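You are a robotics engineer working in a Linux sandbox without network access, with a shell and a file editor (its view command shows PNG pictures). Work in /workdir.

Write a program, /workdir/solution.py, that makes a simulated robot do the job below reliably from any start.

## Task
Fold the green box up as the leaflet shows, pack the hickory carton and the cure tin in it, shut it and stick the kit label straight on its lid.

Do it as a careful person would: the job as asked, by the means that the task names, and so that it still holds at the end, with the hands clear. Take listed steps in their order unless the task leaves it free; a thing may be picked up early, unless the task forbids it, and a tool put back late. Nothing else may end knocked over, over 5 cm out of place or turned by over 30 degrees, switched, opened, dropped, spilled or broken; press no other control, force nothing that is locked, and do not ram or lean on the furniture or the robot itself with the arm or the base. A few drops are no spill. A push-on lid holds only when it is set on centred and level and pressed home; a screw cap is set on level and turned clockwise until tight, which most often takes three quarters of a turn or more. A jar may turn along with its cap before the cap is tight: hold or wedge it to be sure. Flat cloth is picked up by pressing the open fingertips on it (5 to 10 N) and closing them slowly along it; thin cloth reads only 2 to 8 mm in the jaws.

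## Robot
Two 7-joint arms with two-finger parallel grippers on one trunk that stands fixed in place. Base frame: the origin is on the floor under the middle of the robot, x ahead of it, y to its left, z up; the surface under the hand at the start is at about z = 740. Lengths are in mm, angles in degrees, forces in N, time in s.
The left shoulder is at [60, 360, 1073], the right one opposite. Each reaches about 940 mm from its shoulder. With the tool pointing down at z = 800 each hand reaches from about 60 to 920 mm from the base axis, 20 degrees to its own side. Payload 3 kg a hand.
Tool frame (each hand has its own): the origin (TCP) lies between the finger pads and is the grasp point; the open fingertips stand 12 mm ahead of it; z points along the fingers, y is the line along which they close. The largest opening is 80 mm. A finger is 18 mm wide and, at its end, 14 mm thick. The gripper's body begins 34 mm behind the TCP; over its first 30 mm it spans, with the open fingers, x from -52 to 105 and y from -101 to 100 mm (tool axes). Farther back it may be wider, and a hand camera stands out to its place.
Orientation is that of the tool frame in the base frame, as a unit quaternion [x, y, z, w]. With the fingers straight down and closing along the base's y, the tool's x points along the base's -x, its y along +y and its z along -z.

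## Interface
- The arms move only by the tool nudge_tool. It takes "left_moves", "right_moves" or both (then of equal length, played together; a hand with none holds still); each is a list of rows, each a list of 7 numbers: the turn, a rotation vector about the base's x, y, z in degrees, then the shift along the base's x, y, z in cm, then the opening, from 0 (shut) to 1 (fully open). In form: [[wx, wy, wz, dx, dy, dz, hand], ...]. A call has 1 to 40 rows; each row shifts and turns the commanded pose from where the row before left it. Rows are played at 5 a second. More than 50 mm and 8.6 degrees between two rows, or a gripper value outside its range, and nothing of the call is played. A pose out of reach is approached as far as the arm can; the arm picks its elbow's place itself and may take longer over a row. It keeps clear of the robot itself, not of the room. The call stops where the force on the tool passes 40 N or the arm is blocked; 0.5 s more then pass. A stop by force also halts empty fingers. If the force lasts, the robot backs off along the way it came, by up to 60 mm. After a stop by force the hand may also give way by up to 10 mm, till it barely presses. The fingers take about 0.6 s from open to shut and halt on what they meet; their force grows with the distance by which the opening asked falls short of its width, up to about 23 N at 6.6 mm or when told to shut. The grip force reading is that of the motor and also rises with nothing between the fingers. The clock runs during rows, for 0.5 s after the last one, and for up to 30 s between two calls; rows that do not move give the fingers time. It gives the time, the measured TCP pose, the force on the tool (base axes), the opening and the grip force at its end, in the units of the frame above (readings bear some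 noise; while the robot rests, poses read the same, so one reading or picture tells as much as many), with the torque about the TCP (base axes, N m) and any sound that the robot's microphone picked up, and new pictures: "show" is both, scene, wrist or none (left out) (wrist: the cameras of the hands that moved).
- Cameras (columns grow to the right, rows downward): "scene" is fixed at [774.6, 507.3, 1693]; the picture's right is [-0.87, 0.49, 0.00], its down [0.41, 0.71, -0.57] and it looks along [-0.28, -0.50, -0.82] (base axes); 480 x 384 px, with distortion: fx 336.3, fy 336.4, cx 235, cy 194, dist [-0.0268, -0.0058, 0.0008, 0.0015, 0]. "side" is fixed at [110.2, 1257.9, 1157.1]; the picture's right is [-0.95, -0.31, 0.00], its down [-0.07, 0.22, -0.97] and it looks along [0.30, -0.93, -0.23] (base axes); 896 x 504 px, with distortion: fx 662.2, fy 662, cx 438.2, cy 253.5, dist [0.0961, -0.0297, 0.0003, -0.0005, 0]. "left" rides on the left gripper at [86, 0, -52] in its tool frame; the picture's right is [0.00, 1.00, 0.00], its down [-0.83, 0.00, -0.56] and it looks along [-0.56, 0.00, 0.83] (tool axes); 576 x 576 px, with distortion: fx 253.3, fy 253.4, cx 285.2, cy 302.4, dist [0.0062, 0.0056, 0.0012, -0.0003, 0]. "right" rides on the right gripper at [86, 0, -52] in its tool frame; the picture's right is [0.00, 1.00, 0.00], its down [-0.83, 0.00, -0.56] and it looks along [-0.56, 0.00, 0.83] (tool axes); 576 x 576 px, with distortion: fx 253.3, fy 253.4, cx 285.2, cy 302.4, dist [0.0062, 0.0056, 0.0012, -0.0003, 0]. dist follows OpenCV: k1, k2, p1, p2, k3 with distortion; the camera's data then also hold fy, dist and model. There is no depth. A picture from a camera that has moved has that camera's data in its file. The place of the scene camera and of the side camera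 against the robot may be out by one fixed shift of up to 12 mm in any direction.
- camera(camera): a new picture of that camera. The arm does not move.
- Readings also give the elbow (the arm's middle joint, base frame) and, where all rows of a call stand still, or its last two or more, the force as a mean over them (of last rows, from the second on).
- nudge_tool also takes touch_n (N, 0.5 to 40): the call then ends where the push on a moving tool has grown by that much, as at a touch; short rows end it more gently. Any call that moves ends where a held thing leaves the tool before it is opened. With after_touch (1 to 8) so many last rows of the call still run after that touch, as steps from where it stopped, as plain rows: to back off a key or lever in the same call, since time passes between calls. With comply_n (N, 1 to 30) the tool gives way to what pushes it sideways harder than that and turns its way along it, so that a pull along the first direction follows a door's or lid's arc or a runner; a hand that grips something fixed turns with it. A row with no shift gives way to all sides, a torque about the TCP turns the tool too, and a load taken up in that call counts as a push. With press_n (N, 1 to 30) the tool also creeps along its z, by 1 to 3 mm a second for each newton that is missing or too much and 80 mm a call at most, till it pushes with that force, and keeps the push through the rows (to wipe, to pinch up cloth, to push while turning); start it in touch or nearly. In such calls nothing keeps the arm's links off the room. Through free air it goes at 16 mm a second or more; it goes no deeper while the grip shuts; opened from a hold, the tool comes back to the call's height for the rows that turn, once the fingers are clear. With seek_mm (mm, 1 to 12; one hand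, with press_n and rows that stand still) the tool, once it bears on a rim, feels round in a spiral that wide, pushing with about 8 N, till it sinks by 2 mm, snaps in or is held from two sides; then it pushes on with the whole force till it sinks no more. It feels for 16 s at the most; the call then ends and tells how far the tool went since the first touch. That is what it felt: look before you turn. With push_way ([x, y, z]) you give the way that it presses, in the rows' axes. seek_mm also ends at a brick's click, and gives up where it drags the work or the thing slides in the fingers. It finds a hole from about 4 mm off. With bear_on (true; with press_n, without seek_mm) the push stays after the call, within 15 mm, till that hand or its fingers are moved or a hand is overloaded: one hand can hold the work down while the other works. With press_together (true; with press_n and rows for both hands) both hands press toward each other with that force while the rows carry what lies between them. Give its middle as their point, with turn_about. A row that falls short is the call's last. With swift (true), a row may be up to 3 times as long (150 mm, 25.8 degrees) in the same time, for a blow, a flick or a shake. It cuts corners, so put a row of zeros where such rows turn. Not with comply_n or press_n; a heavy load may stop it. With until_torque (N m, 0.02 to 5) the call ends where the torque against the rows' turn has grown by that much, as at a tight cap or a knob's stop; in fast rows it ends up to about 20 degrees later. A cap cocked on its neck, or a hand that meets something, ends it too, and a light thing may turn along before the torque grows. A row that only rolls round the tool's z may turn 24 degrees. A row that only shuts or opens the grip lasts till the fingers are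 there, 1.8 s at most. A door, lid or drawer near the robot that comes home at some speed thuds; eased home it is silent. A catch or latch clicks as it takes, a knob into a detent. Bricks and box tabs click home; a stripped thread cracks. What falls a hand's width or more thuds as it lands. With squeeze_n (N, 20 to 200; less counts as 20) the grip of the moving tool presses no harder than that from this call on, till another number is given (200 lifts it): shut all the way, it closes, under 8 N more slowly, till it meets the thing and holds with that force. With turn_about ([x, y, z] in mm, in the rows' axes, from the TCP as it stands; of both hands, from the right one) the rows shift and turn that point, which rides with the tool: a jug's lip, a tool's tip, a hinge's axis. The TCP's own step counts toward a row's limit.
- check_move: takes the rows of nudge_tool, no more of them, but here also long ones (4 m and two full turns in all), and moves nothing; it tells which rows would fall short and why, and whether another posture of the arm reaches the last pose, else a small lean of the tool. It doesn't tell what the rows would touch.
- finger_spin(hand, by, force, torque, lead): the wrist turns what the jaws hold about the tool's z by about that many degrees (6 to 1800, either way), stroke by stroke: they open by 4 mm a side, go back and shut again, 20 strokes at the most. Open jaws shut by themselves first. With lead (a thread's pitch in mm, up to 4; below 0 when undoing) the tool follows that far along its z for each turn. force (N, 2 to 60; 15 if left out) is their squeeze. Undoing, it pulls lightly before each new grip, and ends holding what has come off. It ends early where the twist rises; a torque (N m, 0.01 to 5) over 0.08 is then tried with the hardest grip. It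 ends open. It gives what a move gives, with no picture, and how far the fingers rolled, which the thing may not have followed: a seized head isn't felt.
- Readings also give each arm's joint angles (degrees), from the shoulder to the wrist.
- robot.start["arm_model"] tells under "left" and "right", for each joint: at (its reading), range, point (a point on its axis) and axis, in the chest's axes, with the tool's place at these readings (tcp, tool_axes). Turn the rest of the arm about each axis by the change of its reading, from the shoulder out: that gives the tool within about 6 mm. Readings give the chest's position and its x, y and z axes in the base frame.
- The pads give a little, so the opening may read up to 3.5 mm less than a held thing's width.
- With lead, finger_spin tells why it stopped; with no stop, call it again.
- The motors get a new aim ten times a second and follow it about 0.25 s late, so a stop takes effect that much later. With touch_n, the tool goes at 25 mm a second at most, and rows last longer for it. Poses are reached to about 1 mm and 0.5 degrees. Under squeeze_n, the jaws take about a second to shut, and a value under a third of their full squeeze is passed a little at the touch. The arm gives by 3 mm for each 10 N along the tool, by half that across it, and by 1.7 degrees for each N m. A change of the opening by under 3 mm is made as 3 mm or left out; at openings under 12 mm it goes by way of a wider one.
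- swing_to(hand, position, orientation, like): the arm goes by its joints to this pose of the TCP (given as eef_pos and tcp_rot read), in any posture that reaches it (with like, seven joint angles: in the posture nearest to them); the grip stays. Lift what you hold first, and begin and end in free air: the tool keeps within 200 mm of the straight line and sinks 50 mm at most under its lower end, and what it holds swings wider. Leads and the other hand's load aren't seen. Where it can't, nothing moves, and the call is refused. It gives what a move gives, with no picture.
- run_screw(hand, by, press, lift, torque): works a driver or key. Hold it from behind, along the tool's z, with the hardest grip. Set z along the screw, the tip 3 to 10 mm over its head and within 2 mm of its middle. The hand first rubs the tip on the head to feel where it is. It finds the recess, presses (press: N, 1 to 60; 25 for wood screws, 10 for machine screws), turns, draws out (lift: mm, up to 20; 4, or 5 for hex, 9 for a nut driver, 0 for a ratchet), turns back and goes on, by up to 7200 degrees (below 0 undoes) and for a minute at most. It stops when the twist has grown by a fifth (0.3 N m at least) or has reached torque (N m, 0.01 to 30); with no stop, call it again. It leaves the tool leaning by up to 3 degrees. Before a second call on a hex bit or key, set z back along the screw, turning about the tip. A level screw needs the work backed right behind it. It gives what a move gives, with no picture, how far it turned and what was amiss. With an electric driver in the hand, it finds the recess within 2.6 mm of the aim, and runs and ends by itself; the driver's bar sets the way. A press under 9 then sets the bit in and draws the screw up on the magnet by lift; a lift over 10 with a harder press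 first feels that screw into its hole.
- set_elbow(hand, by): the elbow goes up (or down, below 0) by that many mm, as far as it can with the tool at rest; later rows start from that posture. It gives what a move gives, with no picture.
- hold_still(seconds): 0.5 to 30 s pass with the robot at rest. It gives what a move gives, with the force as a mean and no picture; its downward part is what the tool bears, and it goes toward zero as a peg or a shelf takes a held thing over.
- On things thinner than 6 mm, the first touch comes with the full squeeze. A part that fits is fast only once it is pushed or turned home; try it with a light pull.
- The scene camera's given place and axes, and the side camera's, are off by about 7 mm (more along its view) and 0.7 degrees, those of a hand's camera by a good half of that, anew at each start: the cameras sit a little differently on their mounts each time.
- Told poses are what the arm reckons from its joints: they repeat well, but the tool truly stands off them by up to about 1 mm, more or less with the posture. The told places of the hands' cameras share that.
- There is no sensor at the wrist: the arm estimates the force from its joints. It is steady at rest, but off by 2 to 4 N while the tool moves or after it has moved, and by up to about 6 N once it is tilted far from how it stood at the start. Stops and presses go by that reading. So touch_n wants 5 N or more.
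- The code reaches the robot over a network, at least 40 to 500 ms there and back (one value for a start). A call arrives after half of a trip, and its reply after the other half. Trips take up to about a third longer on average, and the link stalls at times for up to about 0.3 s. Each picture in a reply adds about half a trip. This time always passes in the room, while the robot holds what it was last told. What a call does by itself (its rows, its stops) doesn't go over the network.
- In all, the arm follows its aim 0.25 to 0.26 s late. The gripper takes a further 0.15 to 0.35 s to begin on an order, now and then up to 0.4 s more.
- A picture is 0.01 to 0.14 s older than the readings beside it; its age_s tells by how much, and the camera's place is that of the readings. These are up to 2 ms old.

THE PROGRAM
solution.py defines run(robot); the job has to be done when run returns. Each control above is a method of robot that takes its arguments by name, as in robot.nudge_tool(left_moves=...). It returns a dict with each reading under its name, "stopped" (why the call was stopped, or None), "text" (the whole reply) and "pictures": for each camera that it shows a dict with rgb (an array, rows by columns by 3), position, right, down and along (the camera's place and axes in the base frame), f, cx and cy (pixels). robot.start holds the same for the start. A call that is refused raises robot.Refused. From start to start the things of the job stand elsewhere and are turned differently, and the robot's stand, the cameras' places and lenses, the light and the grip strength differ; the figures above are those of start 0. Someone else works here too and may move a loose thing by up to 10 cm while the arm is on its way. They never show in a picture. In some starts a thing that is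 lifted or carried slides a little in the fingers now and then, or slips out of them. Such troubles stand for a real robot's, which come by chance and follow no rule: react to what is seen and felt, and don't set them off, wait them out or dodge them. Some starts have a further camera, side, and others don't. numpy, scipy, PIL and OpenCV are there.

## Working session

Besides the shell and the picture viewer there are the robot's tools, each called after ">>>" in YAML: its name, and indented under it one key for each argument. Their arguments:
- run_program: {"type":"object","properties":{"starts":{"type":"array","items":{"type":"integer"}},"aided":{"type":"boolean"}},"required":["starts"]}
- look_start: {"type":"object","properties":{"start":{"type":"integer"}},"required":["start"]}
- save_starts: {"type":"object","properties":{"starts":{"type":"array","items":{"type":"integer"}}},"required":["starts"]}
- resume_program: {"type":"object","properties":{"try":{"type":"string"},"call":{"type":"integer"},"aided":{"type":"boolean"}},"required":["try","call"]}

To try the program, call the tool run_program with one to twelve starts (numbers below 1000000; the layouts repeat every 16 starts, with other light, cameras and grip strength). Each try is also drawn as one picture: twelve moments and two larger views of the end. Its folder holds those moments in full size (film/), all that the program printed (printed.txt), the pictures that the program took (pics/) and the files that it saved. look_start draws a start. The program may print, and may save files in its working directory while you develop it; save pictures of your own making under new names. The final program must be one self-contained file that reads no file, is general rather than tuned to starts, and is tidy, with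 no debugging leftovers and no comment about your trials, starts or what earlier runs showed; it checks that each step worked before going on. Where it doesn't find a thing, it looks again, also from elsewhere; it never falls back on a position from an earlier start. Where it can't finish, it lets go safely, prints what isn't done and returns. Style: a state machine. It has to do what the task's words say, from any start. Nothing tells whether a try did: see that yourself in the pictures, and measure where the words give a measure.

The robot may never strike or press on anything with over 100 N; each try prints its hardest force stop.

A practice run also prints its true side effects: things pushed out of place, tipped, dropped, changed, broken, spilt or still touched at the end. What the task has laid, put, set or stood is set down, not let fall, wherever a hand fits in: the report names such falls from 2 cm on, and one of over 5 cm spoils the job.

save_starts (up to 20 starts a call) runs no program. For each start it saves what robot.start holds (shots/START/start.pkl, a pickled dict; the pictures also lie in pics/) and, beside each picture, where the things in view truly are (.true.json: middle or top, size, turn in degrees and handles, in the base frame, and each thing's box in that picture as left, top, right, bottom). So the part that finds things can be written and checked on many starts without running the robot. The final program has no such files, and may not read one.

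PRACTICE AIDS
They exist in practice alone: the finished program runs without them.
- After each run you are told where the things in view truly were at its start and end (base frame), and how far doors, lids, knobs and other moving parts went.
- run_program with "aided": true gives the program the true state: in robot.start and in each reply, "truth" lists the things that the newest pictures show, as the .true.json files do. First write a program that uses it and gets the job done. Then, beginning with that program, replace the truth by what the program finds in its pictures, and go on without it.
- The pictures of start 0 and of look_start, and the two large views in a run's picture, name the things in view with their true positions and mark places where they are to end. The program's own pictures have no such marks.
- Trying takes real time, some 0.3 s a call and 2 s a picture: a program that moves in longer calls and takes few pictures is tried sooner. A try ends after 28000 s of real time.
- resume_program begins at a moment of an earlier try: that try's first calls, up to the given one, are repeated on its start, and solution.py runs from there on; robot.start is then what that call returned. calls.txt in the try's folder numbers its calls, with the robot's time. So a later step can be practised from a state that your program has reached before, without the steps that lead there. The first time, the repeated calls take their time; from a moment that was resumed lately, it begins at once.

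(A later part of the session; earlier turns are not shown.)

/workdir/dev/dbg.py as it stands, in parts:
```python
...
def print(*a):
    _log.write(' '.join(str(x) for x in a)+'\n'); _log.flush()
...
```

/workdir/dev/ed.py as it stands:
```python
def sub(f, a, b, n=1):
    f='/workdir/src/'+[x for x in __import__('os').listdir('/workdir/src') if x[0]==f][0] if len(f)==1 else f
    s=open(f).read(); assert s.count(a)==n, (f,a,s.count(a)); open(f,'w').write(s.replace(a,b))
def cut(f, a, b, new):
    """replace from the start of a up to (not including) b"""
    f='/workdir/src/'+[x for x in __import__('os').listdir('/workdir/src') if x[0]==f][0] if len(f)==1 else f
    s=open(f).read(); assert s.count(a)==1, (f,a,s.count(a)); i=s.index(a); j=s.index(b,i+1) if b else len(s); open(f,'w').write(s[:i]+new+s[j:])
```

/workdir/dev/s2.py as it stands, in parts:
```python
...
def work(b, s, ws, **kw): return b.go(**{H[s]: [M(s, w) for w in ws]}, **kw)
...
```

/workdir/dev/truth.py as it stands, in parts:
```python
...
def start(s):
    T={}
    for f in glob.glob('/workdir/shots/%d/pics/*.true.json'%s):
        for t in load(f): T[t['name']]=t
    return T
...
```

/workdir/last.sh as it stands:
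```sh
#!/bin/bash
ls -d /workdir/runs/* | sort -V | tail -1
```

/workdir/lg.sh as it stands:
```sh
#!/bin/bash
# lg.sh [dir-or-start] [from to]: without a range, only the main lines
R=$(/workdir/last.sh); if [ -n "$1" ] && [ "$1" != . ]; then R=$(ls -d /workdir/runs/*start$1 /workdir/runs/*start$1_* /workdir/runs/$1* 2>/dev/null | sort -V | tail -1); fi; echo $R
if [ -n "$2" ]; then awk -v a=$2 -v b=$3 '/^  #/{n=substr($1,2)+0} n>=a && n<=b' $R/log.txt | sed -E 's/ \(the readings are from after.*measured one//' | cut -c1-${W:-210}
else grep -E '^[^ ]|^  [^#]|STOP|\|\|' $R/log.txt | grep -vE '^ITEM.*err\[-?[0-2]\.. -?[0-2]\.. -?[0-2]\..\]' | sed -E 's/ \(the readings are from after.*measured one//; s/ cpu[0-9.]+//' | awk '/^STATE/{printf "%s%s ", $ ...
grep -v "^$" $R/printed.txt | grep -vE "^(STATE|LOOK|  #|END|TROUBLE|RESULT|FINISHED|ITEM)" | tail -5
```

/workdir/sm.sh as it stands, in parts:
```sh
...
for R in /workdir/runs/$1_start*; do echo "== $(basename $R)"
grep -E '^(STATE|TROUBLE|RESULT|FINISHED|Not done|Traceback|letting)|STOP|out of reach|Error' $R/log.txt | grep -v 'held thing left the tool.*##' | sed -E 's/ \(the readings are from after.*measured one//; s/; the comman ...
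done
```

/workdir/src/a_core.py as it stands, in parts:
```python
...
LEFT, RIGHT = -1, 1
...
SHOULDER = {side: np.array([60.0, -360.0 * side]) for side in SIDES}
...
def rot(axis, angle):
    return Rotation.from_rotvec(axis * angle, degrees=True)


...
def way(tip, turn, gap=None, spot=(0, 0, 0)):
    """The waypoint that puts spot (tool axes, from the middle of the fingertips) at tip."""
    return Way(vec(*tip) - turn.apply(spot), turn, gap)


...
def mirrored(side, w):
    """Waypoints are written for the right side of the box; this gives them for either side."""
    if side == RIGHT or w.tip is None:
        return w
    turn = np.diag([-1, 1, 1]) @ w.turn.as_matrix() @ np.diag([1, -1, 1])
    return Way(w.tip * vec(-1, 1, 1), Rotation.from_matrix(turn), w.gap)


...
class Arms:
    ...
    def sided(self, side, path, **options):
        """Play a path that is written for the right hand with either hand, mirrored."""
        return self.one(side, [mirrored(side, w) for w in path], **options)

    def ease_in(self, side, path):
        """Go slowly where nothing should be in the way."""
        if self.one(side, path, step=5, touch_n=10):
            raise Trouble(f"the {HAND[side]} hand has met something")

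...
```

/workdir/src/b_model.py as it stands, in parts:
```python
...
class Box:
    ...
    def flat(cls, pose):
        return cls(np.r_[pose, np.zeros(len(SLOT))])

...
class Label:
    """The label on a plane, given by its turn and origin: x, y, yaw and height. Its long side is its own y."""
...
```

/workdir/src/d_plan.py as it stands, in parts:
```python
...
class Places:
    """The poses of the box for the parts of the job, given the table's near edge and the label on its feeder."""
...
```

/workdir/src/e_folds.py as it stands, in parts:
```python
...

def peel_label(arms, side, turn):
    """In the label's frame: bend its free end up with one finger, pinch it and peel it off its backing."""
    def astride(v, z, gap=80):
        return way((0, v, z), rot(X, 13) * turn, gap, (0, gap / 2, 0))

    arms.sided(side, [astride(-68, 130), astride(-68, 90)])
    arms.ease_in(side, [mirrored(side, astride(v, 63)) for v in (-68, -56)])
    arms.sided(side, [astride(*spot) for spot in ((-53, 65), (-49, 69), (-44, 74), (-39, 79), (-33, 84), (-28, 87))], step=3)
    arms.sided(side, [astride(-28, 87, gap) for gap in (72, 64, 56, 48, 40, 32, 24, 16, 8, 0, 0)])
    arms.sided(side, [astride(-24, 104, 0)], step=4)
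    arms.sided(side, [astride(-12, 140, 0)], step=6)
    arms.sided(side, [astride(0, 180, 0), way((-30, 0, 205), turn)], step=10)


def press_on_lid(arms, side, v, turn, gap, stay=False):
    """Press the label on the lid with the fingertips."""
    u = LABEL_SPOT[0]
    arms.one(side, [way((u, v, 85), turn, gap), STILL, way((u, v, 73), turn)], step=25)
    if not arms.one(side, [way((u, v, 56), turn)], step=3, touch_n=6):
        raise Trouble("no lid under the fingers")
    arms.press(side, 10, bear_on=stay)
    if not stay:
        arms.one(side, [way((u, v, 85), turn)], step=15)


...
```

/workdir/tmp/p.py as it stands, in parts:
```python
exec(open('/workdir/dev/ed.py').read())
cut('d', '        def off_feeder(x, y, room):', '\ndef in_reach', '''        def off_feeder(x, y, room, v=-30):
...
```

View /workdir/tmp/a.png

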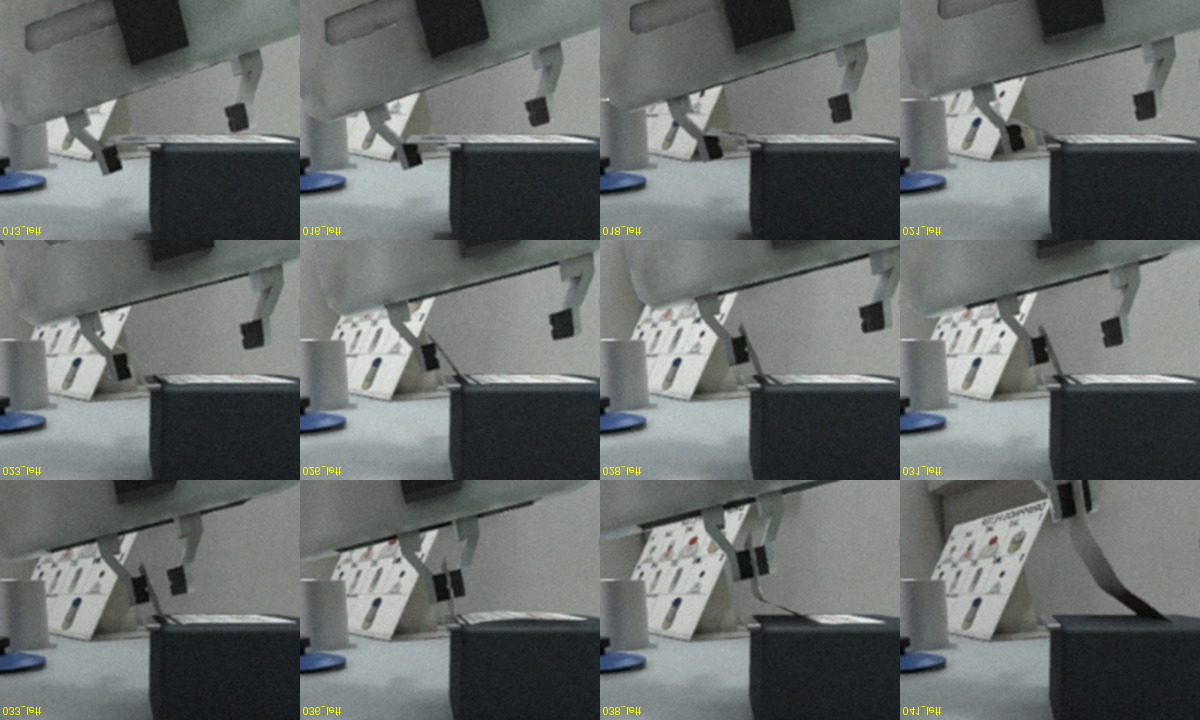

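```bash
cd /workdir && python3 - <<'E'
exec(open('/workdir/dev/ed.py').read())
cut('e','def peel_label','def press_on_lid','''def peel_label(arms, side, turn):
    """In the label's frame: hook its free end up with the top of a finger pad, pinch it and peel it off."""
    def astride(v, z, gap=80):
        return way((0, v, z), rot(X, np.interp(z, (55, 70), (18, 13))) * turn, gap, (0, gap / 2, 0))

    arms.sided(side, [astride(-68, 130), astride(-68, 90)])
    arms.ease_in(side, [mirrored(side, astride(*spot)) for spot in ((-68, 70), (-66, 55), (-46, 55))])
    arc = (-46, 63), (-44, 69.5), (-40, 76.5), (-34.5, 82.5), (-28, 87)
    arms.sided(side, [astride(*spot) for spot in arc], step=3, loaded=True)
    arms.sided(side, [astride(-28, 87, gap) for gap in (*range(72, -1, -8), 0)])
    arms.sided(side, [astride(-24, 104, 0)], step=4)
    arms.sided(side, [astride(-12, 140, 0)], step=6)
    arms.sided(side, [astride(0, 180, 0), way((-30, 0, 205), turn)], step=10)


''')
E
grep -n "clear_table\|pack" runs/122_start170/log.txt | cut -c1-150 | head -20; W=260 ./lg.sh 122_start170 255 275
```

```text
8:STATE clear_table #4 t=18
17:  #11 clear_table:1673 t=34 | l[703.7 479.5 37.8] F[-2 -1 -1] g54.0 ##  box[510 -61] y-108
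23:STATE clear_table #15 t=41
32:  #22 clear_table:1673 t=57 | l[783.6 587.2 38.8] F[-1 -2 -1] g51.2 ##  box[510 -61] y-108
38:STATE clear_table #26 t=64
235:STATE pack #196 t=519
243:TROUBLE pack the hickory carton is not in the jaws
244:pack: the hickory carton is not in the jaws
246:STATE pack #202 t=535
252:TROUBLE pack out of reach
253:pack: out of reach
256:STATE pack #206 t=546
258:TROUBLE pack out of reach
259:pack: out of reach
262:STATE pack #208 t=550
264:TROUBLE pack out of reach
265:pack: out of reach
268:STATE pack #210 t=553
270:TROUBLE pack out of reach
/workdir/runs/122_start170
```

```bash
cd /workdir && sed -n '8,40p;235,258p' runs/122_start170/log.txt | cut -c1-220
```

```text
STATE clear_table #4 t=18
  #5 snap:1570 t=20 | l[465.9 321.5 190.3] F[-1 -0 0] g80.0 ##  box[510 -61] y-108
ITEM cure tin (array([487, 322, -94]), 21) err[0.0 1.5 0.0]
  #6 snap:1570 t=24 | l[487.0 321.5 81.1] F[-2 -0 1] g80.0 ##  box[510 -61] y-108
ITEM cure tin (array([488, 321, -94]), 21) err[1.0 1.0 0.0]
  #7 pick:1977 t=26 | l[486.9 320.9 28.7] F[-1 -1 1] g80.0 J[18 19 -12 148 -15 13 -72][7 -6 11 129 2 57 -73] ##  box[510 -61] y-108
  #8 pick:1978 t=27 | l[486.5 322.0 4.1] F[-2 -1 1] g80.0 J[21 24 -14 147 -14 10 -72][7 -6 11 129 2 57 -73] ##  box[510 -61] y-108
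  #9 pick:1979 t=30 | l[486.5 322.1 4.2] F[-2 -1 0] g54.0 J[21 24 -14 147 -14 10 -72][7 -6 11 129 2 57 -73] ##  box[510 -61] y-108
  #10 pick:1983 t=31 | l[487.5 321.4 37.6] F[-2 -1 -2] g54.0 J[21 18 -14 149 -15 15 -72][7 -6 11 129 2 57 -73] ##  box[510 -61] y-108
  #11 clear_table:1673 t=34 | l[703.7 479.5 37.8] F[-2 -1 -1] g54.0 ##  box[510 -61] y-108
  #12 set_down:1989 t=35 | l[704.1 480.7 18.1] F[-2 -2 -1] g54.0 ##  box[510 -61] y-108
  #13 set_down:1990 t=36 | l[704.2 479.5 3.8] F[-3 -2 3] g54.0 ##  box[510 -61] y-108
  #14 set_down:1991 t=38 | l[703.6 480.0 57.7] F[-2 -1 0] g80.0 ##  box[510 -61] y-108
  #15 snap:1570 t=41 | l[683.7 480.0 190.8] F[-2 -0 -1] g80.0 ##  box[510 -61] y-108
ITEM cure tin (array([706, 479, -46]), 21) err[0.5 1.2 -1.0]
STATE clear_table #15 t=41
  #16 snap:1570 t=43 | l[684.0 319.6 189.6] F[-1 -1 0] g80.0 ##  box[510 -61] y-108
ITEM hickory carton (array([705, 318, -80]), 21) err[2.2 1.5 0.0]
  #17 snap:1570 t=47 | l[705.6 317.7 80.8] F[-2 -1 0] g80.0 ##  box[510 -61] y-108
ITEM hickory carton (array([704, 318, -80]), 21) err[1.0 0.8 0.0]
  #18 pick:1977 t=49 | l[705.9 319.3 29.1] F[-2 -1 0] g80.0 ##  box[510 -61] y-108
  #19 pick:1978 t=51 | l[704.2 318.1 4.2] F[-1 -1 2] g80.0 ##  box[510 -61] y-108
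  #20 pick:1979 t=53 | l[704.5 318.4 4.4] F[-1 -1 2] g51.2 ##  box[510 -61] y-108
  #21 pick:1983 t=54 | l[705.8 318.8 36.7] F[-1 -1 -2] g51.2 ##  box[510 -61] y-108
  #22 clear_table:1673 t=57 | l[783.6 587.2 38.8] F[-1 -2 -1] g51.2 ##  box[510 -61] y-108
  #23 set_down:1989 t=58 | l[784.0 588.8 17.5] F[-1 -1 -1] g51.2 ##  box[510 -61] y-108
  #24 set_down:1990 t=60 | l[783.2 588.1 4.2] F[-0 -0 1] g51.2 ##  box[510 -61] y-108
  #25 set_down:1991 t=62 | l[784.1 588.1 57.8] F[-1 -2 -2] g80.0 ##  box[510 -61] y-108
  #26 snap:1570 t=64 | l[760.1 587.7 191.1] F[-2 -2 0] g80.0 ##  box[510 -61] y-108
ITEM hickory carton (array([786, 588, 0]), 21) err[1.0 0.5 0.0]
STATE clear_table #26 t=64
STATE place_blank #26 t=64
  #27 snap:1570 t=69 | l[-250.4 20.4 359.8] F[1 -1 -1] g80.0 | r[249.9 20.1 360.0] F[1 -1 -1] g80.0 ##  box[61 3] y-18
STATE pack #196 t=519
  #197 snap:1570 t=523 | l[760.0 587.9 190.0] F[-2 -0 -0] g80.0 ## lid=-7 box[499 119] y-90
ITEM hickory carton (array([786, 588, 0]), 21) err[1.0 0.5 0.0]
  #198 snap:1570 t=525 | l[785.8 589.3 81.1] F[-0 -1 0] g80.0 ## lid=-7 box[499 119] y-90
ITEM hickory carton (array([786, 589, 0]), 21) err[0.5 0.8 0.0]
  #199 pick:1977 t=527 | l[785.7 588.3 29.8] F[-0 -2 1] g80.0 ## lid=-7 box[499 119] y-90
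  #200 pick:1978 t=528 | l[786.4 588.7 10.2] F[-2 -2 0] g80.0 ## lid=-7 box[499 119] y-90
  #201 pick:1979 t=530 | l[786.5 588.7 10.2] F[-2 -1 0] g46.0 ## lid=-7 box[499 119] y-90
TROUBLE pack the hickory carton is not in the jaws
pack: the hickory carton is not in the jaws
  #202 let_go:1560 t=535 | l[793.8 588.3 299.2] F[-1 -1 -1] g80.0 ## lid=-7 box[499 119] y-90
STATE pack #202 t=535
  #203 snap:1570 t=539 | l[-250.2 19.3 361.1] F[0 -1 0] g80.0 | r[250.3 19.1 360.3] F[1 -2 -2] g79.6 ## lid=-7 LT=88 box[1 -1] y0
LOOK #203 q=0.66 [500 121 -90] cpu0.2 err[0.9 1.6 0.1] F=90 B=90 lid=-8
  #204 snap:1570 t=543 | l[760.4 588.5 190.0] F[-1 -1 -0] g80.0 ## lid=-7 box[499 119] y-90
ITEM hickory carton (array([855, 514, -2]), 21) err[2.8 0.5 -1.0]
  #205 snap:1570 t=545 | l[824.2 537.8 155.7] F[-1 -1 0] g80.0 J[-10 72 -8 26 6 87 -15][27 -12 -6 128 21 58 -79] || left hand out of reach, approached as far as the arm can: row 3 (row 3: the arm is stretched; short by 4
TROUBLE pack out of reach
pack: out of reach
  #206 let_go:1560 t=546 | l[823.6 537.5 164.3] F[-1 -2 0] g80.0 J[-10 71 -8 27 6 88 -15][27 -12 -6 128 21 58 -79] || left hand out of reach, approached as far as the arm can: row 4 (row 4: the arm is stretched; short by
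letting go: out of reach
STATE pack #206 t=546
  #207 snap:1570 t=548 | l[-416.5 322.1 184.4] F[1 -2 0] g80.0 | r[250.9 19.5 360.1] F[-0 1 1] g79.6 J[-11 70 -8 25 6 90 -15][27 -12 -6 128 21 58 -79] || left hand out of reach, approached as far as the arm can: row 1 (r
TROUBLE pack out of reach
```

```bash
cd /workdir && grep -n -B3 -A2 "other arm" runs/122_start172/log.txt runs/122_start174/log.txt | sed -E 's/^runs.122_start//; s/log.txt//; s/ \(the readings are from after.*measured one//' | cut -c1-330 | head -60
```

```text
172/-78-  #57 prise_front_wall:1168 t=167 | (l F[-4 -11 25]) | r[2.2 -153.1 0.7] F[1 1 2] g0.0 ##  box[-1 1] y0
172/-79-  #58 prise_front_wall:1171 t=169 | (l F[-2 -7 22]) | r[2.2 -142.2 0.7] F[1 -10 5] g0.0 ##  box[-1 2] y0
172/-80-  #59 prise_front_wall:1178 t=174 | (l F[-0 -3 25]) | r[3.4 -124.7 42.2] F[4 -8 0] g0.0 ## F=40 box[-0 4] y0
172/:81:  #60 prise_front_wall:1181 t=175 | (l F[0 -3 25]) | r[2.7 -106.9 54.0] F[-0 0 -1] g0.0 J[13 57 5 77 8 84 15][44 38 4 106 0 38 25] || right hand out of reach, approached as far as the arm can: row 5 (row 5: the arm would meet the other arm; short by 4.0 mm and 0.0 degrees) ## F=19 box[-0 4] y0
172/-82-TROUBLE raise_front out of reach
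172/-83-raise_front: out of reach
172/:84:  #61 let_go:1560 t=178 | (l F[-3 -0 24]) | r[486.5 112.7 54.8] F[0 1 -1] g36.0 J[13 57 5 77 8 84 15][44 38 4 106 0 37 25] || right hand out of reach, approached as far as the arm can: row 4 (row 4: the arm would meet the other arm; short by 16.0 mm and 0.0 degrees) ## F=19 box[598 119] y-88
172/-85-letting go: out of reach
172/-86-  #62 let_go:1560 t=183 | l[632.6 160.4 287.7] F[-0 -1 -0] g79.9 ## F=19 box[600 119] y-88
172/:87:  #63 let_go:1560 t=185 | r[489.0 112.3 99.7] F[1 1 -3] g72.0 J[16 12 4 108 -1 61 22][44 32 4 107 1 42 25] || right hand out of reach, approached as far as the arm can: row 6 (row 6: the arm would meet the other arm; short by 5.0 mm and 0.0 degrees) ## F=19 box[600 119] y-88
172/-88-letting go: out of reach
172/-89-STATE raise_front #63 t=185
--
174/-84-  #65 prise_front_wall:1171 t=188 | (l F[-0 -1 24]) | r[1.2 -132.7 1.0] F[1 -7 4] g0.0 ##  box[0 4] y1
174/-85-  #66 prise_front_wall:1171 t=189 | (l F[-0 -1 24]) | r[1.1 -132.4 1.0] F[2 -12 5] g0.0 ##  box[0 4] y1
174/-86-  #67 prise_front_wall:1178 t=194 | (l F[0 -0 24]) | r[1.2 -114.8 43.8] F[0 -10 2] g0.0 ## F=41 box[0 4] y1
174/:87:  #68 prise_front_wall:1181 t=196 | (l F[0 -0 24]) | r[0.8 -105.1 52.5] F[-1 -10 4] g0.0 J[16 52 2 86 9 80 12][33 38 18 109 -14 36 40] || right hand out of reach, approached as far as the arm can: row 4 (row 4: the arm would meet the other arm; short by 4.0 mm and 0.0 degrees) ## F=53 box[0 4] y1
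174/-88-TROUBLE raise_front out of reach
174/-89-raise_front: out of reach
174/:90:  #69 let_go:1560 t=199 | (l F[-0 0 24]) | r[457.2 121.5 60.2] F[0 -0 -0] g36.1 J[16 52 2 86 9 80 12][34 36 16 110 -12 36 39] || right hand out of reach, approached as far as the arm can: row 4 (row 4: the arm would meet the other arm; short by 9.0 mm and 0.0 degrees) ## F=24 box[566 119] y-91
174/-91-letting go: out of reach
174/-92-  #70 let_go:1560 t=204 | l[602.7 157.7 290.2] F[-1 -0 0] g79.6 ## F=24 box[567 119] y-91
174/:93:  #71 let_go:1560 t=207 | r[458.8 121.4 100.5] F[0 1 -1] g72.0 J[18 7 2 114 -1 60 19][33 32 17 110 -10 40 38] || right hand out of reach, approached as far as the arm can: row 6 (row 6: the arm would meet the other arm; short by 9.0 mm and 0.0 degrees) ## F=24 box[567 119] y-91
174/-94-letting go: out of reach
174/-95-STATE raise_front #71 t=207
--
174/-141-  #113 hold_down:1096 t=317 | r[221.9 0.1 5.3] F[-1 1 1] g80.0 TOUCH J[24 49 -11 72 6 50 14][42 33 -4 127 43 17 -92] ## F=88 lid=5 Rfe=-24 box[-0 0] y0
174/-142-  #114 hold_down:1098 t=319 | r[221.9 0.2 4.9] F[2 -5 20] g80.0 J[24 49 -11 72 6 50 14][42 33 -4 126 43 17 -91] ## F=88 lid=5 Rfe=-24 box[-0 0] y0
174/-143-  #115 fold_back_wall:1242 t=321 | l[46.1 303.1 86.2] F[-1 10 6] g0.0 | (r F[2 -4 19]) ## lid=6 Rfe=-24 box[-1 -3] y1
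174/:144:  #116 fold_back_wall:1243 t=325 | l[48.8 -38.0 196.9] F[0 2 4] g0.0 | (r F[2 -5 20]) J[35 -4 -7 144 -1 41 29][42 33 -4 126 42 17 -92] || left hand out of reach, approached as far as the arm can: row 17 (row 17: the arm would meet the other arm; short by 10.0 mm and 0.0 degrees) ## F=88 B=109 lid=14 tk=2 Rfe=-24 box[-1 
174/-145-TROUBLE raise_back out of reach
174/-146-raise_back: out of reach
--
174/-157-  #125 hold_down:1096 t=352 | r[221.8 0.4 5.5] F[-1 -0 1] g80.0 TOUCH J[10 30 10 90 -10 53 24][37 33 1 127 36 15 -88] ## F=88 B=47 lid=5 Rfe=-24 box[0 0] y0
174/-158-  #126 hold_down:1098 t=354 | r[221.9 0.7 5.0] F[3 -7 22] g80.0 J[10 30 10 90 -10 53 24][37 33 1 127 36 15 -87] ## F=88 B=47 lid=5 Rfe=-24 box[0 1] y-1
174/-159-  #127 fold_back_wall:1242 t=356 | l[49.7 234.2 165.8] F[0 1 2] g0.0 | (r F[3 -6 19]) ## B=50 lid=5 Rfe=-24 box[0 1] y-1
174/:160:  #128 fold_back_wall:1243 t=360 | l[49.3 -47.0 192.5] F[1 1 2] g0.0 | (r F[3 -6 19]) J[13 -5 17 146 2 40 28][37 33 1 127 36 15 -87] || left hand out of reach, approached as far as the arm can: row 16 (row 16: the arm would meet the other arm; short by 6.0 mm and 0.0 degrees) ## F=88 B=115 lid=11 Rfe=-24 box[0 1] y-1
174/-161-TROUBLE raise_back out of reach
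174/-162-raise_back: out of reach
--
174/-383-  #312 pinch_front_wall:1133 t=869 | l[-37.1 -66.7 41.8] F[0 1 2] g55.9 J[11 12 6 157 44 12 -116][26 -5 4 122 21 55 -71] ## F=90 B=91 lid=2 LT=84 LI=95 Lw=94 box[-1 1] y0
174/-384-  #313 pinch:1107 t=871 | l[-36.7 -66.7 41.9] F[-1 1 4] g3.0 J[10 12 7 157 45 12 -118][26 -5 4 122 21 55 -71] ## F=90 B=91 lid=2 LT=84 LI=95 Lw=93 box[0 -0] y0
174/-385-  #314 fold_tuck:1856 t=873 | l[-36.6 -66.6 41.9] F[0 -0 9] g3.0 J[10 12 7 157 46 12 -118][26 -5 4 122 21 55 -71] ## F=90 B=91 lid=2 LT=84 LI=95 Lw=93 box[0 -0] y0
174/:386:  #315 hold_by_tuck:1364 t=876 | (l F[-0 -0 8]) | r[44.8 56.1 236.2] F[-0 0 0] g63.7 J[10 12 7 157 45 12 -118][41 37 10 78 -11 63 -35] || right hand out of reach, approached as far as the arm can: row 11 (row 11: the arm would meet the other arm; short by 8.0 mm and 0.0 degrees) ## F=90 B=91 lid=2 tk=4 LT=84 LI=95 Lw=93
174/-387-  #316 pinch:1107 t=878 | (l F[0 -0 9]) | r[45.4 56.1 237.0] F[0 1 0] g3.0 ## F=90 B=91 tk=3 LT=84 LI=95 Lw=93 Rw=91 box[0 -0] y0
174/-388-  #317 hold_by_tuck:1368 t=880 | (l F[-0 -0 11]) | r[44.5 73.1 237.1] F[0 1 13] g3.0 ## F=90 B=91 lid=-4 tk=2 LT=84 LI=95 Rw=91 box[-1 1] y0
```

```bash
cd /workdir && cat dev/dry.py | head -120; cat dev/sv.py
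```

```text
"""dry run from a saved survey: ideal robot with min-norm joint tracking; vision replaced by what the job expects"""
import sys, os, pickle, numpy as np, glob, zlib, base64, linecache, re
sys.path.insert(0, '/workdir/dev'); from stub import Stub; import kin
os.chdir('/workdir/tmp'); G = {}
SRC = ''.join(open('/workdir/src/'+f).read() for f in sorted(os.listdir('/workdir/src'))); LINES = SRC.split('\n')
exec(compile(SRC, 'sol', 'exec'), G); globals().update(G)
np.set_printoptions(precision=0, suppress=True, linewidth=250, formatter={'float': lambda x: '%.0f' % x})
k = int(sys.argv[1]); f = [f for f in sorted(glob.glob('/workdir/runs/*/state00[1-9].bin')) if int(re.search(r'start(\d+)', f)[1]) % 16 == k][-1]
d = pickle.loads(zlib.decompress(base64.b64decode(open(f).read()))); r = Stub(k); job = Job(r); N = {i.name: i for i in ITEMS}
job.box = Box(d['box']); job.label = Label(d['label'][:3], d['label'][3]); job.room = Room.__new__(Room); job.room.distance = d['room'].astype(float)
job.lies = {N[n]: Lie(*l) for n, l in d['lies'].items()}; job.edge = d['edge']
def snap(self, paths, step=45):
    self.arms.both({s: p+[STILL]*2 for s, p in paths.items()}, step=45, angle=8.4); return []
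Job.snap = snap; Job.label_on_lid = lambda self: self.visits[self.press_label] > 0
G['follow_box'] = lambda *a, **k: 1; G['fit_edges'] = lambda *a, **k: sys._getframe(1).f_code.co_name != 'stick_label' and sys._getframe(2).f_code.co_name != 'stick_label' or sys._getframe(1).f_code.co_name == 'face_label'; PK = []; G['lies_in_box'] = lambda item, *a: job.visits[job.pack] > 1+ITEMS.index(item)
G['find_item'] = lambda item, views, *a, **k: job.lies[item] if len(a) < 2 else None
if os.path.exists('/workdir/dev/dry_x.py'): exec(open('/workdir/dev/dry_x.py').read())
Arms.force = lambda self, side: vec(0, 0, 0) if 'idle =' in LINES[sys._getframe(1).f_lineno-1] else vec(0, -8, 0)
def stack():
    f = sys._getframe(2); names = []
    while f: names.append(f.f_code.co_name); f = f.f_back
    return [n for n in names if n not in ('both', '_play', 'pin_floor', 'one', 'sided', 'press', 'snap', 'nudge_tool', 'play', 'drive', 'g', '<module>', 'run')]
def hook(s, l, rr, kw):
    names = stack(); s.r['text'] = 'click' if 'seat_side_wall' in names and 'press_n' in kw else ''
    if 'ease_in' in names or 'place_blank' in names: s.r['stopped'] = None
    if 'pick' in names and s.r['left_finger_gap'] < 70: s.r['left_finger_gap'] += 4.5
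    for h, m in (('left', l), ('right', rr)):
        if m and 'pinch' in names: s.r[h+'_finger_gap'] = 3
        s.r[h+'_joint angles'] = list(Q[h][0])
NEAR = {}; Q = {h: kin.track(h, np.array(r.start[h+'_eef_pos']), Rotation.from_quat(r.start[h+'_tcp_rot']), np.array(r.start[h+'_joint angles'])) for h in HAND.values()}
def rowhook(old, l, rr):
    n = stack(); name = n[0]+('<'+n[1] if n[0] in ('hold_down', 'pinch', 'unpinch', 'look', 'pinch_front_wall', 'hold_by_tuck', 'carry_box', 'press_on_lid') else '')
    P = {h: [np.array(old[h+'_eef_pos']), Rotation.from_quat(old[h+'_tcp_rot']), old[h+'_finger_gap']] for h in ('left', 'right')}
    e = NEAR.setdefault(name, dict(hands=999, arm=999, joint=99, j='', j3=0, err=0, j6=99, fast=0, feed=999, room=999))
    for i in range(len(l or rr)):
        for h, m in (('left', l), ('right', rr)):
            if not m: continue
            P[h] = [P[h][0]+10*np.array(m[i][3:6]), Rotation.from_rotvec(m[i][:3], degrees=True)*P[h][1], 80*m[i][6]]
            if any(m[i][:6]):
                q0 = Q[h][0]; Q[h] = q, err, mar, _ = kin.track(h, P[h][0], P[h][1], Q[h][0], 6); e['err'] = max(e['err'], err)
                if q[5] < e['j6']: e['j6'] = q[5]; e['j6h'] = h[0]
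                e['fast'] = max(e['fast'], np.abs(q-q0).max())
                if os.environ.get('TRACE') and os.environ['TRACE'] in name and i % 3 == 0: print(name, r.n, h[0], P[h][0], q, '%.0f' % err)
                if mar.min() < e['joint']: e['joint'] = mar.min(); e['j'] = '%s j%d' % (h[0], mar.argmin()+1)
                if abs(q[2]) > abs(e['j3']): e['j3'] = q[2]; e['q'] = h[0]+str(q)
        T = [(p+R.apply([0, 0, 12]), R, g) for p, R, g in P.values()]
        for side, t in zip(SIDES, T):
            if t[0][2] > 740+330: continue
            for part, C in kin.hand(t[2]).items():
                W = t[1].apply(C[::3])+t[0]-[0, 0, 740]; L = local(job.label.pose, W)
                dist = min(np.linalg.norm(np.maximum(np.maximum(lo-L, L-hi), 0), axis=1).min() for lo, hi in ((FEEDER.min(0), FEEDER.max(0)), (vec(-38, -57, 70), vec(38, 0, 77))))
                if dist < e['feed'] and 'peel' not in name and 'peel_label' not in n: e['feed'] = dist; e['fp'] = HAND[side][0]+' '+part
        e['arm'] = min(e['arm'], kin.bodydist(T[0], Q['right'][3]), kin.bodydist(T[1], Q['left'][3]))
        if 'hands' in sys.argv and np.linalg.norm(T[0][0]-T[1][0]) < 260 and i % 2 == 0: e['hands'] = min(e['hands'], kin.handhand(*T)[0])
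def swing_to(hand, position, orientation, like):
    q = np.array(like)
    for _ in range(6): q[0] += q[2]-like[2]; q[2] = like[2]; Q[hand] = kin.track(hand, np.array(position), Rotation.from_quat(orientation), q, 30); q = Q[hand][0].copy()
    r.r = dict(r.r); r.r[hand+'_joint angles'] = list(q); r.swings += 1; return r.r
def check_move(**kw):
    (key, rows), = kw.items(); h = key[:-6]; p, R, q = np.array(r.r[h+'_eef_pos']), Rotation.from_quat(r.r[h+'_tcp_rot']), Q[h][0]
    for w in rows:
        for _ in range(10): p = p+np.array(w[3:6]); R = Rotation.from_rotvec(np.array(w[:3])/10, degrees=True)*R; q, err, mar, _ = kin.track(h, p, R, q, 10)
        if err > 3: return {'text': ''}
    return {'text': 'every row is in reach'}
r.rowhook = rowhook; r.hook = hook; r.swing_to = swing_to; r.check_move = check_move; r.swings = 0
for n, f in list(vars(Job).items()):
    if callable(f) and (f.__doc__ or 'A')[0].islower() and not n.startswith('_'):
        def g(self, f=f, n=n):
            if 'v' in sys.argv: print(n, r.n, '%.0f' % r.r['time_s'], self.box.pose, [l.pose for l in self.lies.values()] if n == 'clear_table' else '')
            return f(self)
        g.__name__ = n; g.__doc__ = f.__doc__; setattr(Job, n, g)
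G['print'] = lambda *a: 'clearly' in a[0] or print(*a); job.run(job.clear_table); print('layout', k, 'calls', r.n, 'rows', r.rows, 'swings', r.swings, 'time %.0f' % r.r['time_s'])
for n, e in NEAR.items():
    if e['feed'] < 35: print('  %-30s FEEDER %.0f %s' % (n, e['feed'], e['fp']))
    if 'f' in sys.argv: continue
    if e['hands'] < 15 or e['arm'] < 105 or e['joint'] < 5 or abs(e['j3']) > 60 or e['err'] > 3 or e['j6'] < 9: print('  %-30s hands %3.0f arm %3.0f margin %.0f %s err %.0f j6 %.0f%s fast %.0f %s' % (n, e['hands'], e['arm'], e['joint'], e['j'], e['err'], e['j6'], e.get('j6h'), e['fast'], e['q'] if abs(e['j3']) > 60 else ''))
"""survey views of a run, rebuilt from its pics"""
exec(open('/workdir/dev/off.py').read())
import json, os, zlib, base64, re
REF = pickle.load(open('/workdir/runs/078_start12/survey.pkl', 'rb'))[1:]
def survey_of(run):
    ns = sorted({f[:3] for f in os.listdir(run+'/pics') if f.endswith('right.png')})[1:4]; rs = []
    for n, ref in zip(ns, REF):
        r = dict(ref); r['pictures'] = {}
        for h in ('left', 'right'):
            p = json.load(open(f'{run}/pics/{n}_{h}.json')); p['rgb'] = cv2.imread(f'{run}/pics/{n}_{h}.png')[..., ::-1].copy(); r['pictures'][h] = p
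        rs.append(r)
    f = sorted(glob.glob(run+'/state00[1-9].bin'))[0]
    d = pickle.loads(zlib.decompress(base64.b64decode(open(f).read())))
    return views_of(rs, d['mounts']), d
def surveys():
    out = {}
    for f in sorted(glob.glob('/workdir/runs/*/state004.bin')):
        run = os.path.dirname(f); out[int(re.search(r'start(\d+)', run)[1])] = run
    return out
LAB = {0:(393,-383,-61),1:(603,-306,-118),2:(327,-272,-113),3:(498,-247,-116),4:(553,-361,-128),5:(367,-332,-78),6:(519,-405,-93),7:(486,-283,-123),8:(685,-276,-65),9:(452,-319,-111),10:(633,-425,-74),11:(452,-461,-85),12:(699,-276,-54),13:(673,-256,-63),14:(566,-254,-58),15:(573,-451,-89)}
```

```bash
cd /workdir && cat > tmp/pl.py <<'E'
import sys,os,pickle,zlib,base64,glob,re
exec(''.join(open('/workdir/src/'+f).read() for f in sorted(os.listdir('/workdir/src'))))
np.set_printoptions(precision=0, suppress=True, linewidth=250, formatter={'float': lambda x: '%.0f' % x})
for k in range(16):
    f = [f for f in sorted(glob.glob('/workdir/runs/*/state00[1-9].bin')) if int(re.search(r'start(\d+)', f)[1]) % 16 == k][-1]
    d = pickle.loads(zlib.decompress(base64.b64decode(open(f).read())))
    p=Places(d['edge'],Label(d['label'][:3],75))
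    print(k,'%.0f'%d['edge'],'flat',p.flat[:2],'back',p.back[:2],'L',p.work[LEFT][:2],'R',p.work[RIGHT][:2],'shut',p.shut,[(l[0][:2],int(np.linalg.norm(l[0][:2]-SHOULDER[LEFT]))) for l in d['lies'].values()])
E
python3 tmp/pl.py | sed 's/array//g'
```

```text
0 284 flat [449 120] back [459 120] L [500 120] R [500 205] shut [500 20 -70] [(([617, 308]), 559), (([514, 434]), 460)]
1 336 flat [501 120] back [500 120] L [500 120] R [500 205] shut [500 50 -90] [(([675, 292]), 618), (([504, 458]), 454)]
2 232 flat [397 120] back [407 160] L [467 120] R [467 205] shut [467 20 -70] [(([591, 422]), 534), (([333, 430]), 281)]
3 236 flat [401 120] back [411 177] L [471 120] R [471 230] shut [471 55 -90] [(([672, 350]), 612), (([386, 348]), 326)]
4 384 flat [549 120] back [500 120] L [500 120] R [500 205] shut [500 50 -90] [(([725, 370]), 665), (([549, 326]), 489)]
5 284 flat [449 120] back [459 120] L [500 120] R [500 205] shut [500 20 -70] [(([438, 368]), 378), (([692, 287]), 636)]
6 384 flat [549 120] back [500 120] L [500 120] R [500 205] shut [500 50 -90] [(([563, 281]), 509), (([509, 394]), 450)]
7 336 flat [501 120] back [500 149] L [500 120] R [500 205] shut [500 50 -90] [(([733, 450]), 678), (([520, 410]), 462)]
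8 384 flat [549 120] back [500 120] L [500 120] R [500 205] shut [500 50 -90] [(([768, 356]), 708), (([595, 391]), 536)]
9 336 flat [501 120] back [500 120] L [500 120] R [500 205] shut [500 50 -90] [(([655, 326]), 595), (([513, 360]), 452)]
10 336 flat [501 120] back [500 120] L [500 120] R [500 205] shut [500 50 -90] [(([704, 319]), 645), (([486, 322]), 428)]
11 332 flat [497 120] back [500 120] L [500 120] R [500 205] shut [500 50 -90] [(([400, 271]), 351), (([522, 377]), 462)]
12 436 flat [601 120] back [521 120] L [521 120] R [521 205] shut [521 56 -90] [(([671, 468]), 620), (([503, 339]), 443)]
13 384 flat [549 120] back [500 120] L [500 120] R [500 205] shut [500 63 -90] [(([720, 412]), 661), (([502, 439]), 448)]
14 388 flat [553 120] back [500 189] L [500 120] R [500 234] shut [500 74 -90] [(([712, 599]), 694), (([572, 351]), 512)]
15 284 flat [449 120] back [459 120] L [500 120] R [500 205] shut [500 50 -90] [(([476, 315]), 418), (([389, 196]), 367)]
```

```bash
cd /workdir && for s in 171 174 175; do echo == $s; grep -n "place_blank:" runs/122_start$s/log.txt | sed -E 's/ \(the readings are from after.*measured one//; s/ J\[[^]]*\]\[[^]]*\]//; s/STOP: stopped at|STOP://; s/place_blank//; s/g0.0//g' | grep -v " 1[45][0-9]\.[0-9]\]" | cut -c1-200; done
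```

```text
== 171
43:  #29 :1702 t=74 | l[463.0 118.8 14.2] F[-0 -0 0]  | r[469.5 -305.7 14.4] F[1 0 1]  ##  box[464 -93] y-114
44:  #30 :1703 t=76 | l[465.2 111.5 1.3] F[-0 2 -2]  | r[466.3 -298.4 0.8] F[1 -2 2]  ##  box[464 -93] y-114
45:  #31 :1704 t=78 | l[454.5 153.6 1.3] F[-1 2 0]  | r[489.0 -254.6 1.0] F[1 -1 0]   stopped in row 7 (right hand): the force on the tool passed its limit at 40 N ##  box[479 -53] y-112
46:  #32 :1704 t=84 | l[419.2 304.0 1.1] F[0 2 -2]  | r[583.6 -66.6 1.1] F[-0 -0 0]  ##  box[503 120] y-91
== 174
30:  #20 :1702 t=58 | l[669.4 261.7 14.4] F[-0 0 -0]  | r[398.5 -126.1 13.5] F[0 1 -0]  ##  box[633 55] y105
31:  #21 :1703 t=61 | l[665.1 254.5 1.1] F[-0 1 1]  | r[400.7 -119.7 1.1] F[0 -0 0]  ##  box[633 55] y105
32:  #22 :1704 t=66 | l[589.7 355.3 1.4] F[1 0 0]  | r[536.3 -105.5 1.5] F[0 2 0]  ##  box[663 155] y131
38:  #26 :1702 t=80 | l[603.7 358.5 14.5] F[0 -1 1]  | r[655.0 -60.3 14.4] F[-1 1 0]  ##  box[663 155] y131
39:  #27 :1703 t=83 | l[603.5 351.1 1.0] F[-0 3 4]  | r[652.5 -48.7 1.0] F[0 -3 2]  ##  box[663 155] y131
40:  #28 :1704 t=89 | l[380.9 262.0 1.0] F[-0 6 5]  | r[705.1 34.9 1.2] F[-2 -5 4]  ##  box[574 181] y179
47:  #33 :1702 t=106 | l[397.5 273.5 13.9] F[-0 0 2]  | r[686.3 -99.6 14.4] F[1 1 -1]  ##  box[581 180] y179
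48:  #34 :1703 t=109 | l[403.3 267.2 0.7] F[-2 2 4]  | r[680.2 -95.3 1.2] F[2 -0 -0]  ##  box[581 180] y179
49:  #35 :1704 t=110 | l[413.8 267.5 1.4] F[-0 0 1]  | r[690.8 -96.2 1.1] F[2 1 -0]   stopped in row 3 (left hand): the force on the tool passed its limit at 40 N ##  box[587 177] y177
50:  #36 :1704 t=112 | l[414.3 237.8 1.0] F[1 3 4]  | r[750.1 -73.8 1.1] F[-0 -0 1]  ##  box[600 174] y-174
56:  #40 :1702 t=125 | l[776.5 282.7 14.6] F[-0 -0 2]  | r[459.7 9.0 13.6] F[0 2 1]  ##  box[600 174] y-174
57:  #41 :1703 t=128 | l[771.3 276.2 1.0] F[-0 1 1]  | r[470.3 16.3 1.7] F[-0 0 -0]  ##  box[600 174] y-174
58:  #42 :1704 t=136 | l[475.2 304.9 1.2] F[0 2 2]  | r[699.5 -20.5 1.9] F[1 -1 0]  ##  box[562 121] y-92
== 175
57:  #38 :1702 t=108 | l[392.4 82.5 14.5] F[-1 2 3]  | r[569.9 -299.2 14.9] F[0 0 -0]  ##  box[512 -95] y81
58:  #39 :1703 t=111 | l[396.1 71.6 0.9] F[-0 4 6]  | r[565.4 -295.0 0.9] F[1 -4 2]  ##  box[512 -95] y81
59:  #40 :1704 t=117 | l[464.9 286.3 1.2] F[-0 1 2] g1.5 | r[604.2 -98.4 1.4] F[-0 -1 -1]   stopped in row 26 (left hand): the force on the tool passed its limit at 40 N ##  box[562 97] y78
60:  #41 :1704 t=118 | l[474.4 287.3 1.4] F[-3 3 1]  | r[590.1 -104.0 1.4] F[1 -2 -1]   stopped in row 3 (left hand): the force on the tool passed its limit at 40 N ##  box[560 94] y75
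62:: stopped in row 3 (left hand): the force on the tool passed its limit at 40 N
70:  #47 :1702 t=147 | l[459.9 265.1 14.2] F[-1 2 2]  | r[604.0 -128.9 14.0] F[1 -1 -1]  ## Lfe=7 box[567 79] y76
71:  #48 :1703 t=150 | l[462.5 255.0 1.2] F[0 1 1]  | r[600.9 -121.5 1.1] F[-0 -1 -0]  ## Lfe=7 box[567 79] y76
72:  #49 :1704 t=158 | l[649.4 211.5 1.1] F[-0 4 3]  | r[336.8 -32.7 0.8] F[-1 -3 -2]  ## Lfe=7 box[507 62] y4
79:  #54 :1702 t=173 | l[370.6 327.3 12.9] F[-0 1 1]  | r[698.2 -14.1 13.4] F[0 0 -2]  ##  box[507 61] y5
80:  #55 :1703 t=176 | l[377.6 322.5 1.1] F[-2 1 1]  | r[692.9 -9.2 1.6] F[0 0 -1]  ##  box[507 61] y5
81:  #56 :1704 t=180 | l[506.1 355.8 1.4] F[-2 1 1] g8.9 | r[603.9 -94.6 1.8] F[-3 -0 -1]   stopped in row 16 (left hand): the force on the tool passed its limit at 40 N ##  box[481 63] y-28
82:  #57 :1704 t=181 | l[534.5 355.7 1.1] F[-2 1 3]  | r[578.4 -105.4 1.0] F[0 -0 -1]   stopped in row 5 (left hand): the force on the tool passed its limit at 40 N ##  box[471 68] y-34
84:: stopped in row 5 (left hand): the force on the tool passed its limit at 40 N
93:  #64 :1702 t=204 | l[514.4 372.0 13.0] F[-1 0 2]  | r[580.4 -101.8 14.4] F[-0 -1 -0]  ##  box[469 78] y-32
94:  #65 :1703 t=207 | l[516.7 365.7 1.0] F[0 2 2]  | r[578.2 -94.1 0.6] F[-0 -2 -1]  ##  box[469 78] y-32
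95:  #66 :1704 t=210 | l[587.5 344.8 0.6] F[-3 1 4]  | r[525.2 -116.5 0.6] F[0 0 -0]   stopped in row 10 (left hand): the force on the tool passed its limit at 40 N ##  box[462 80] y-47
96:  #67 :1704 t=214 | l[715.4 231.6 0.8] F[-2 1 3]  | r[371.3 -64.1 1.3] F[2 -1 0]  ##  box[448 118] y-89
```

```bash
cd /workdir && ls runs/122_start175 | grep -v "state\|look\|item"; grep -h -o "hardest[^;]*" -r runs/122_start17*/*.txt | head; grep -h "passed its limit" runs/1[12]*/calls.txt | head -3; grep -h -o "stops so far.*" -r runs/122_start175/*.txt | head -3; cat dev/x_spike.py | head -40
```

```text
calls.txt
film
film.png
held362.pkl
log.txt
pics
printed.txt
solution.py
def spike(self):
    """try"""
    a = self.arms; a.frame = TABLE; rng = np.random.default_rng(1)
    a.one(RIGHT, [way((490, -100, 100), upright(180), 0), way((490, -100, 15), upright(180))], step=45)
    for tilt in (2.5, 5):
        bad = 0
        for k in range(40):
            turn = upright(rng.uniform(150, 210)) * lean(tilt, 45+90*(k%4)); x = rng.uniform(470, 500); z = rng.uniform(-0.5, 0.6) + tilt * 0.28
            try:
                a.one(RIGHT, [way((x, -150, 12), turn, 0)], step=45)
                a.one(RIGHT, [way((x, -150, z), turn, 0), STILL], step=5)
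                a.one(RIGHT, [way((x, -20, z), turn, 0)], step=11, loaded=True)
                a.one(RIGHT, [way((x, -20, 12), turn, 0)], step=11)
            except Trouble as t:
                bad += 1; a.one(RIGHT, [moved(a.at(RIGHT), 0, 0, 15)])
        print('TILT', tilt, 'bad', bad)
Job.spike = spike
Job.survey = spike
```

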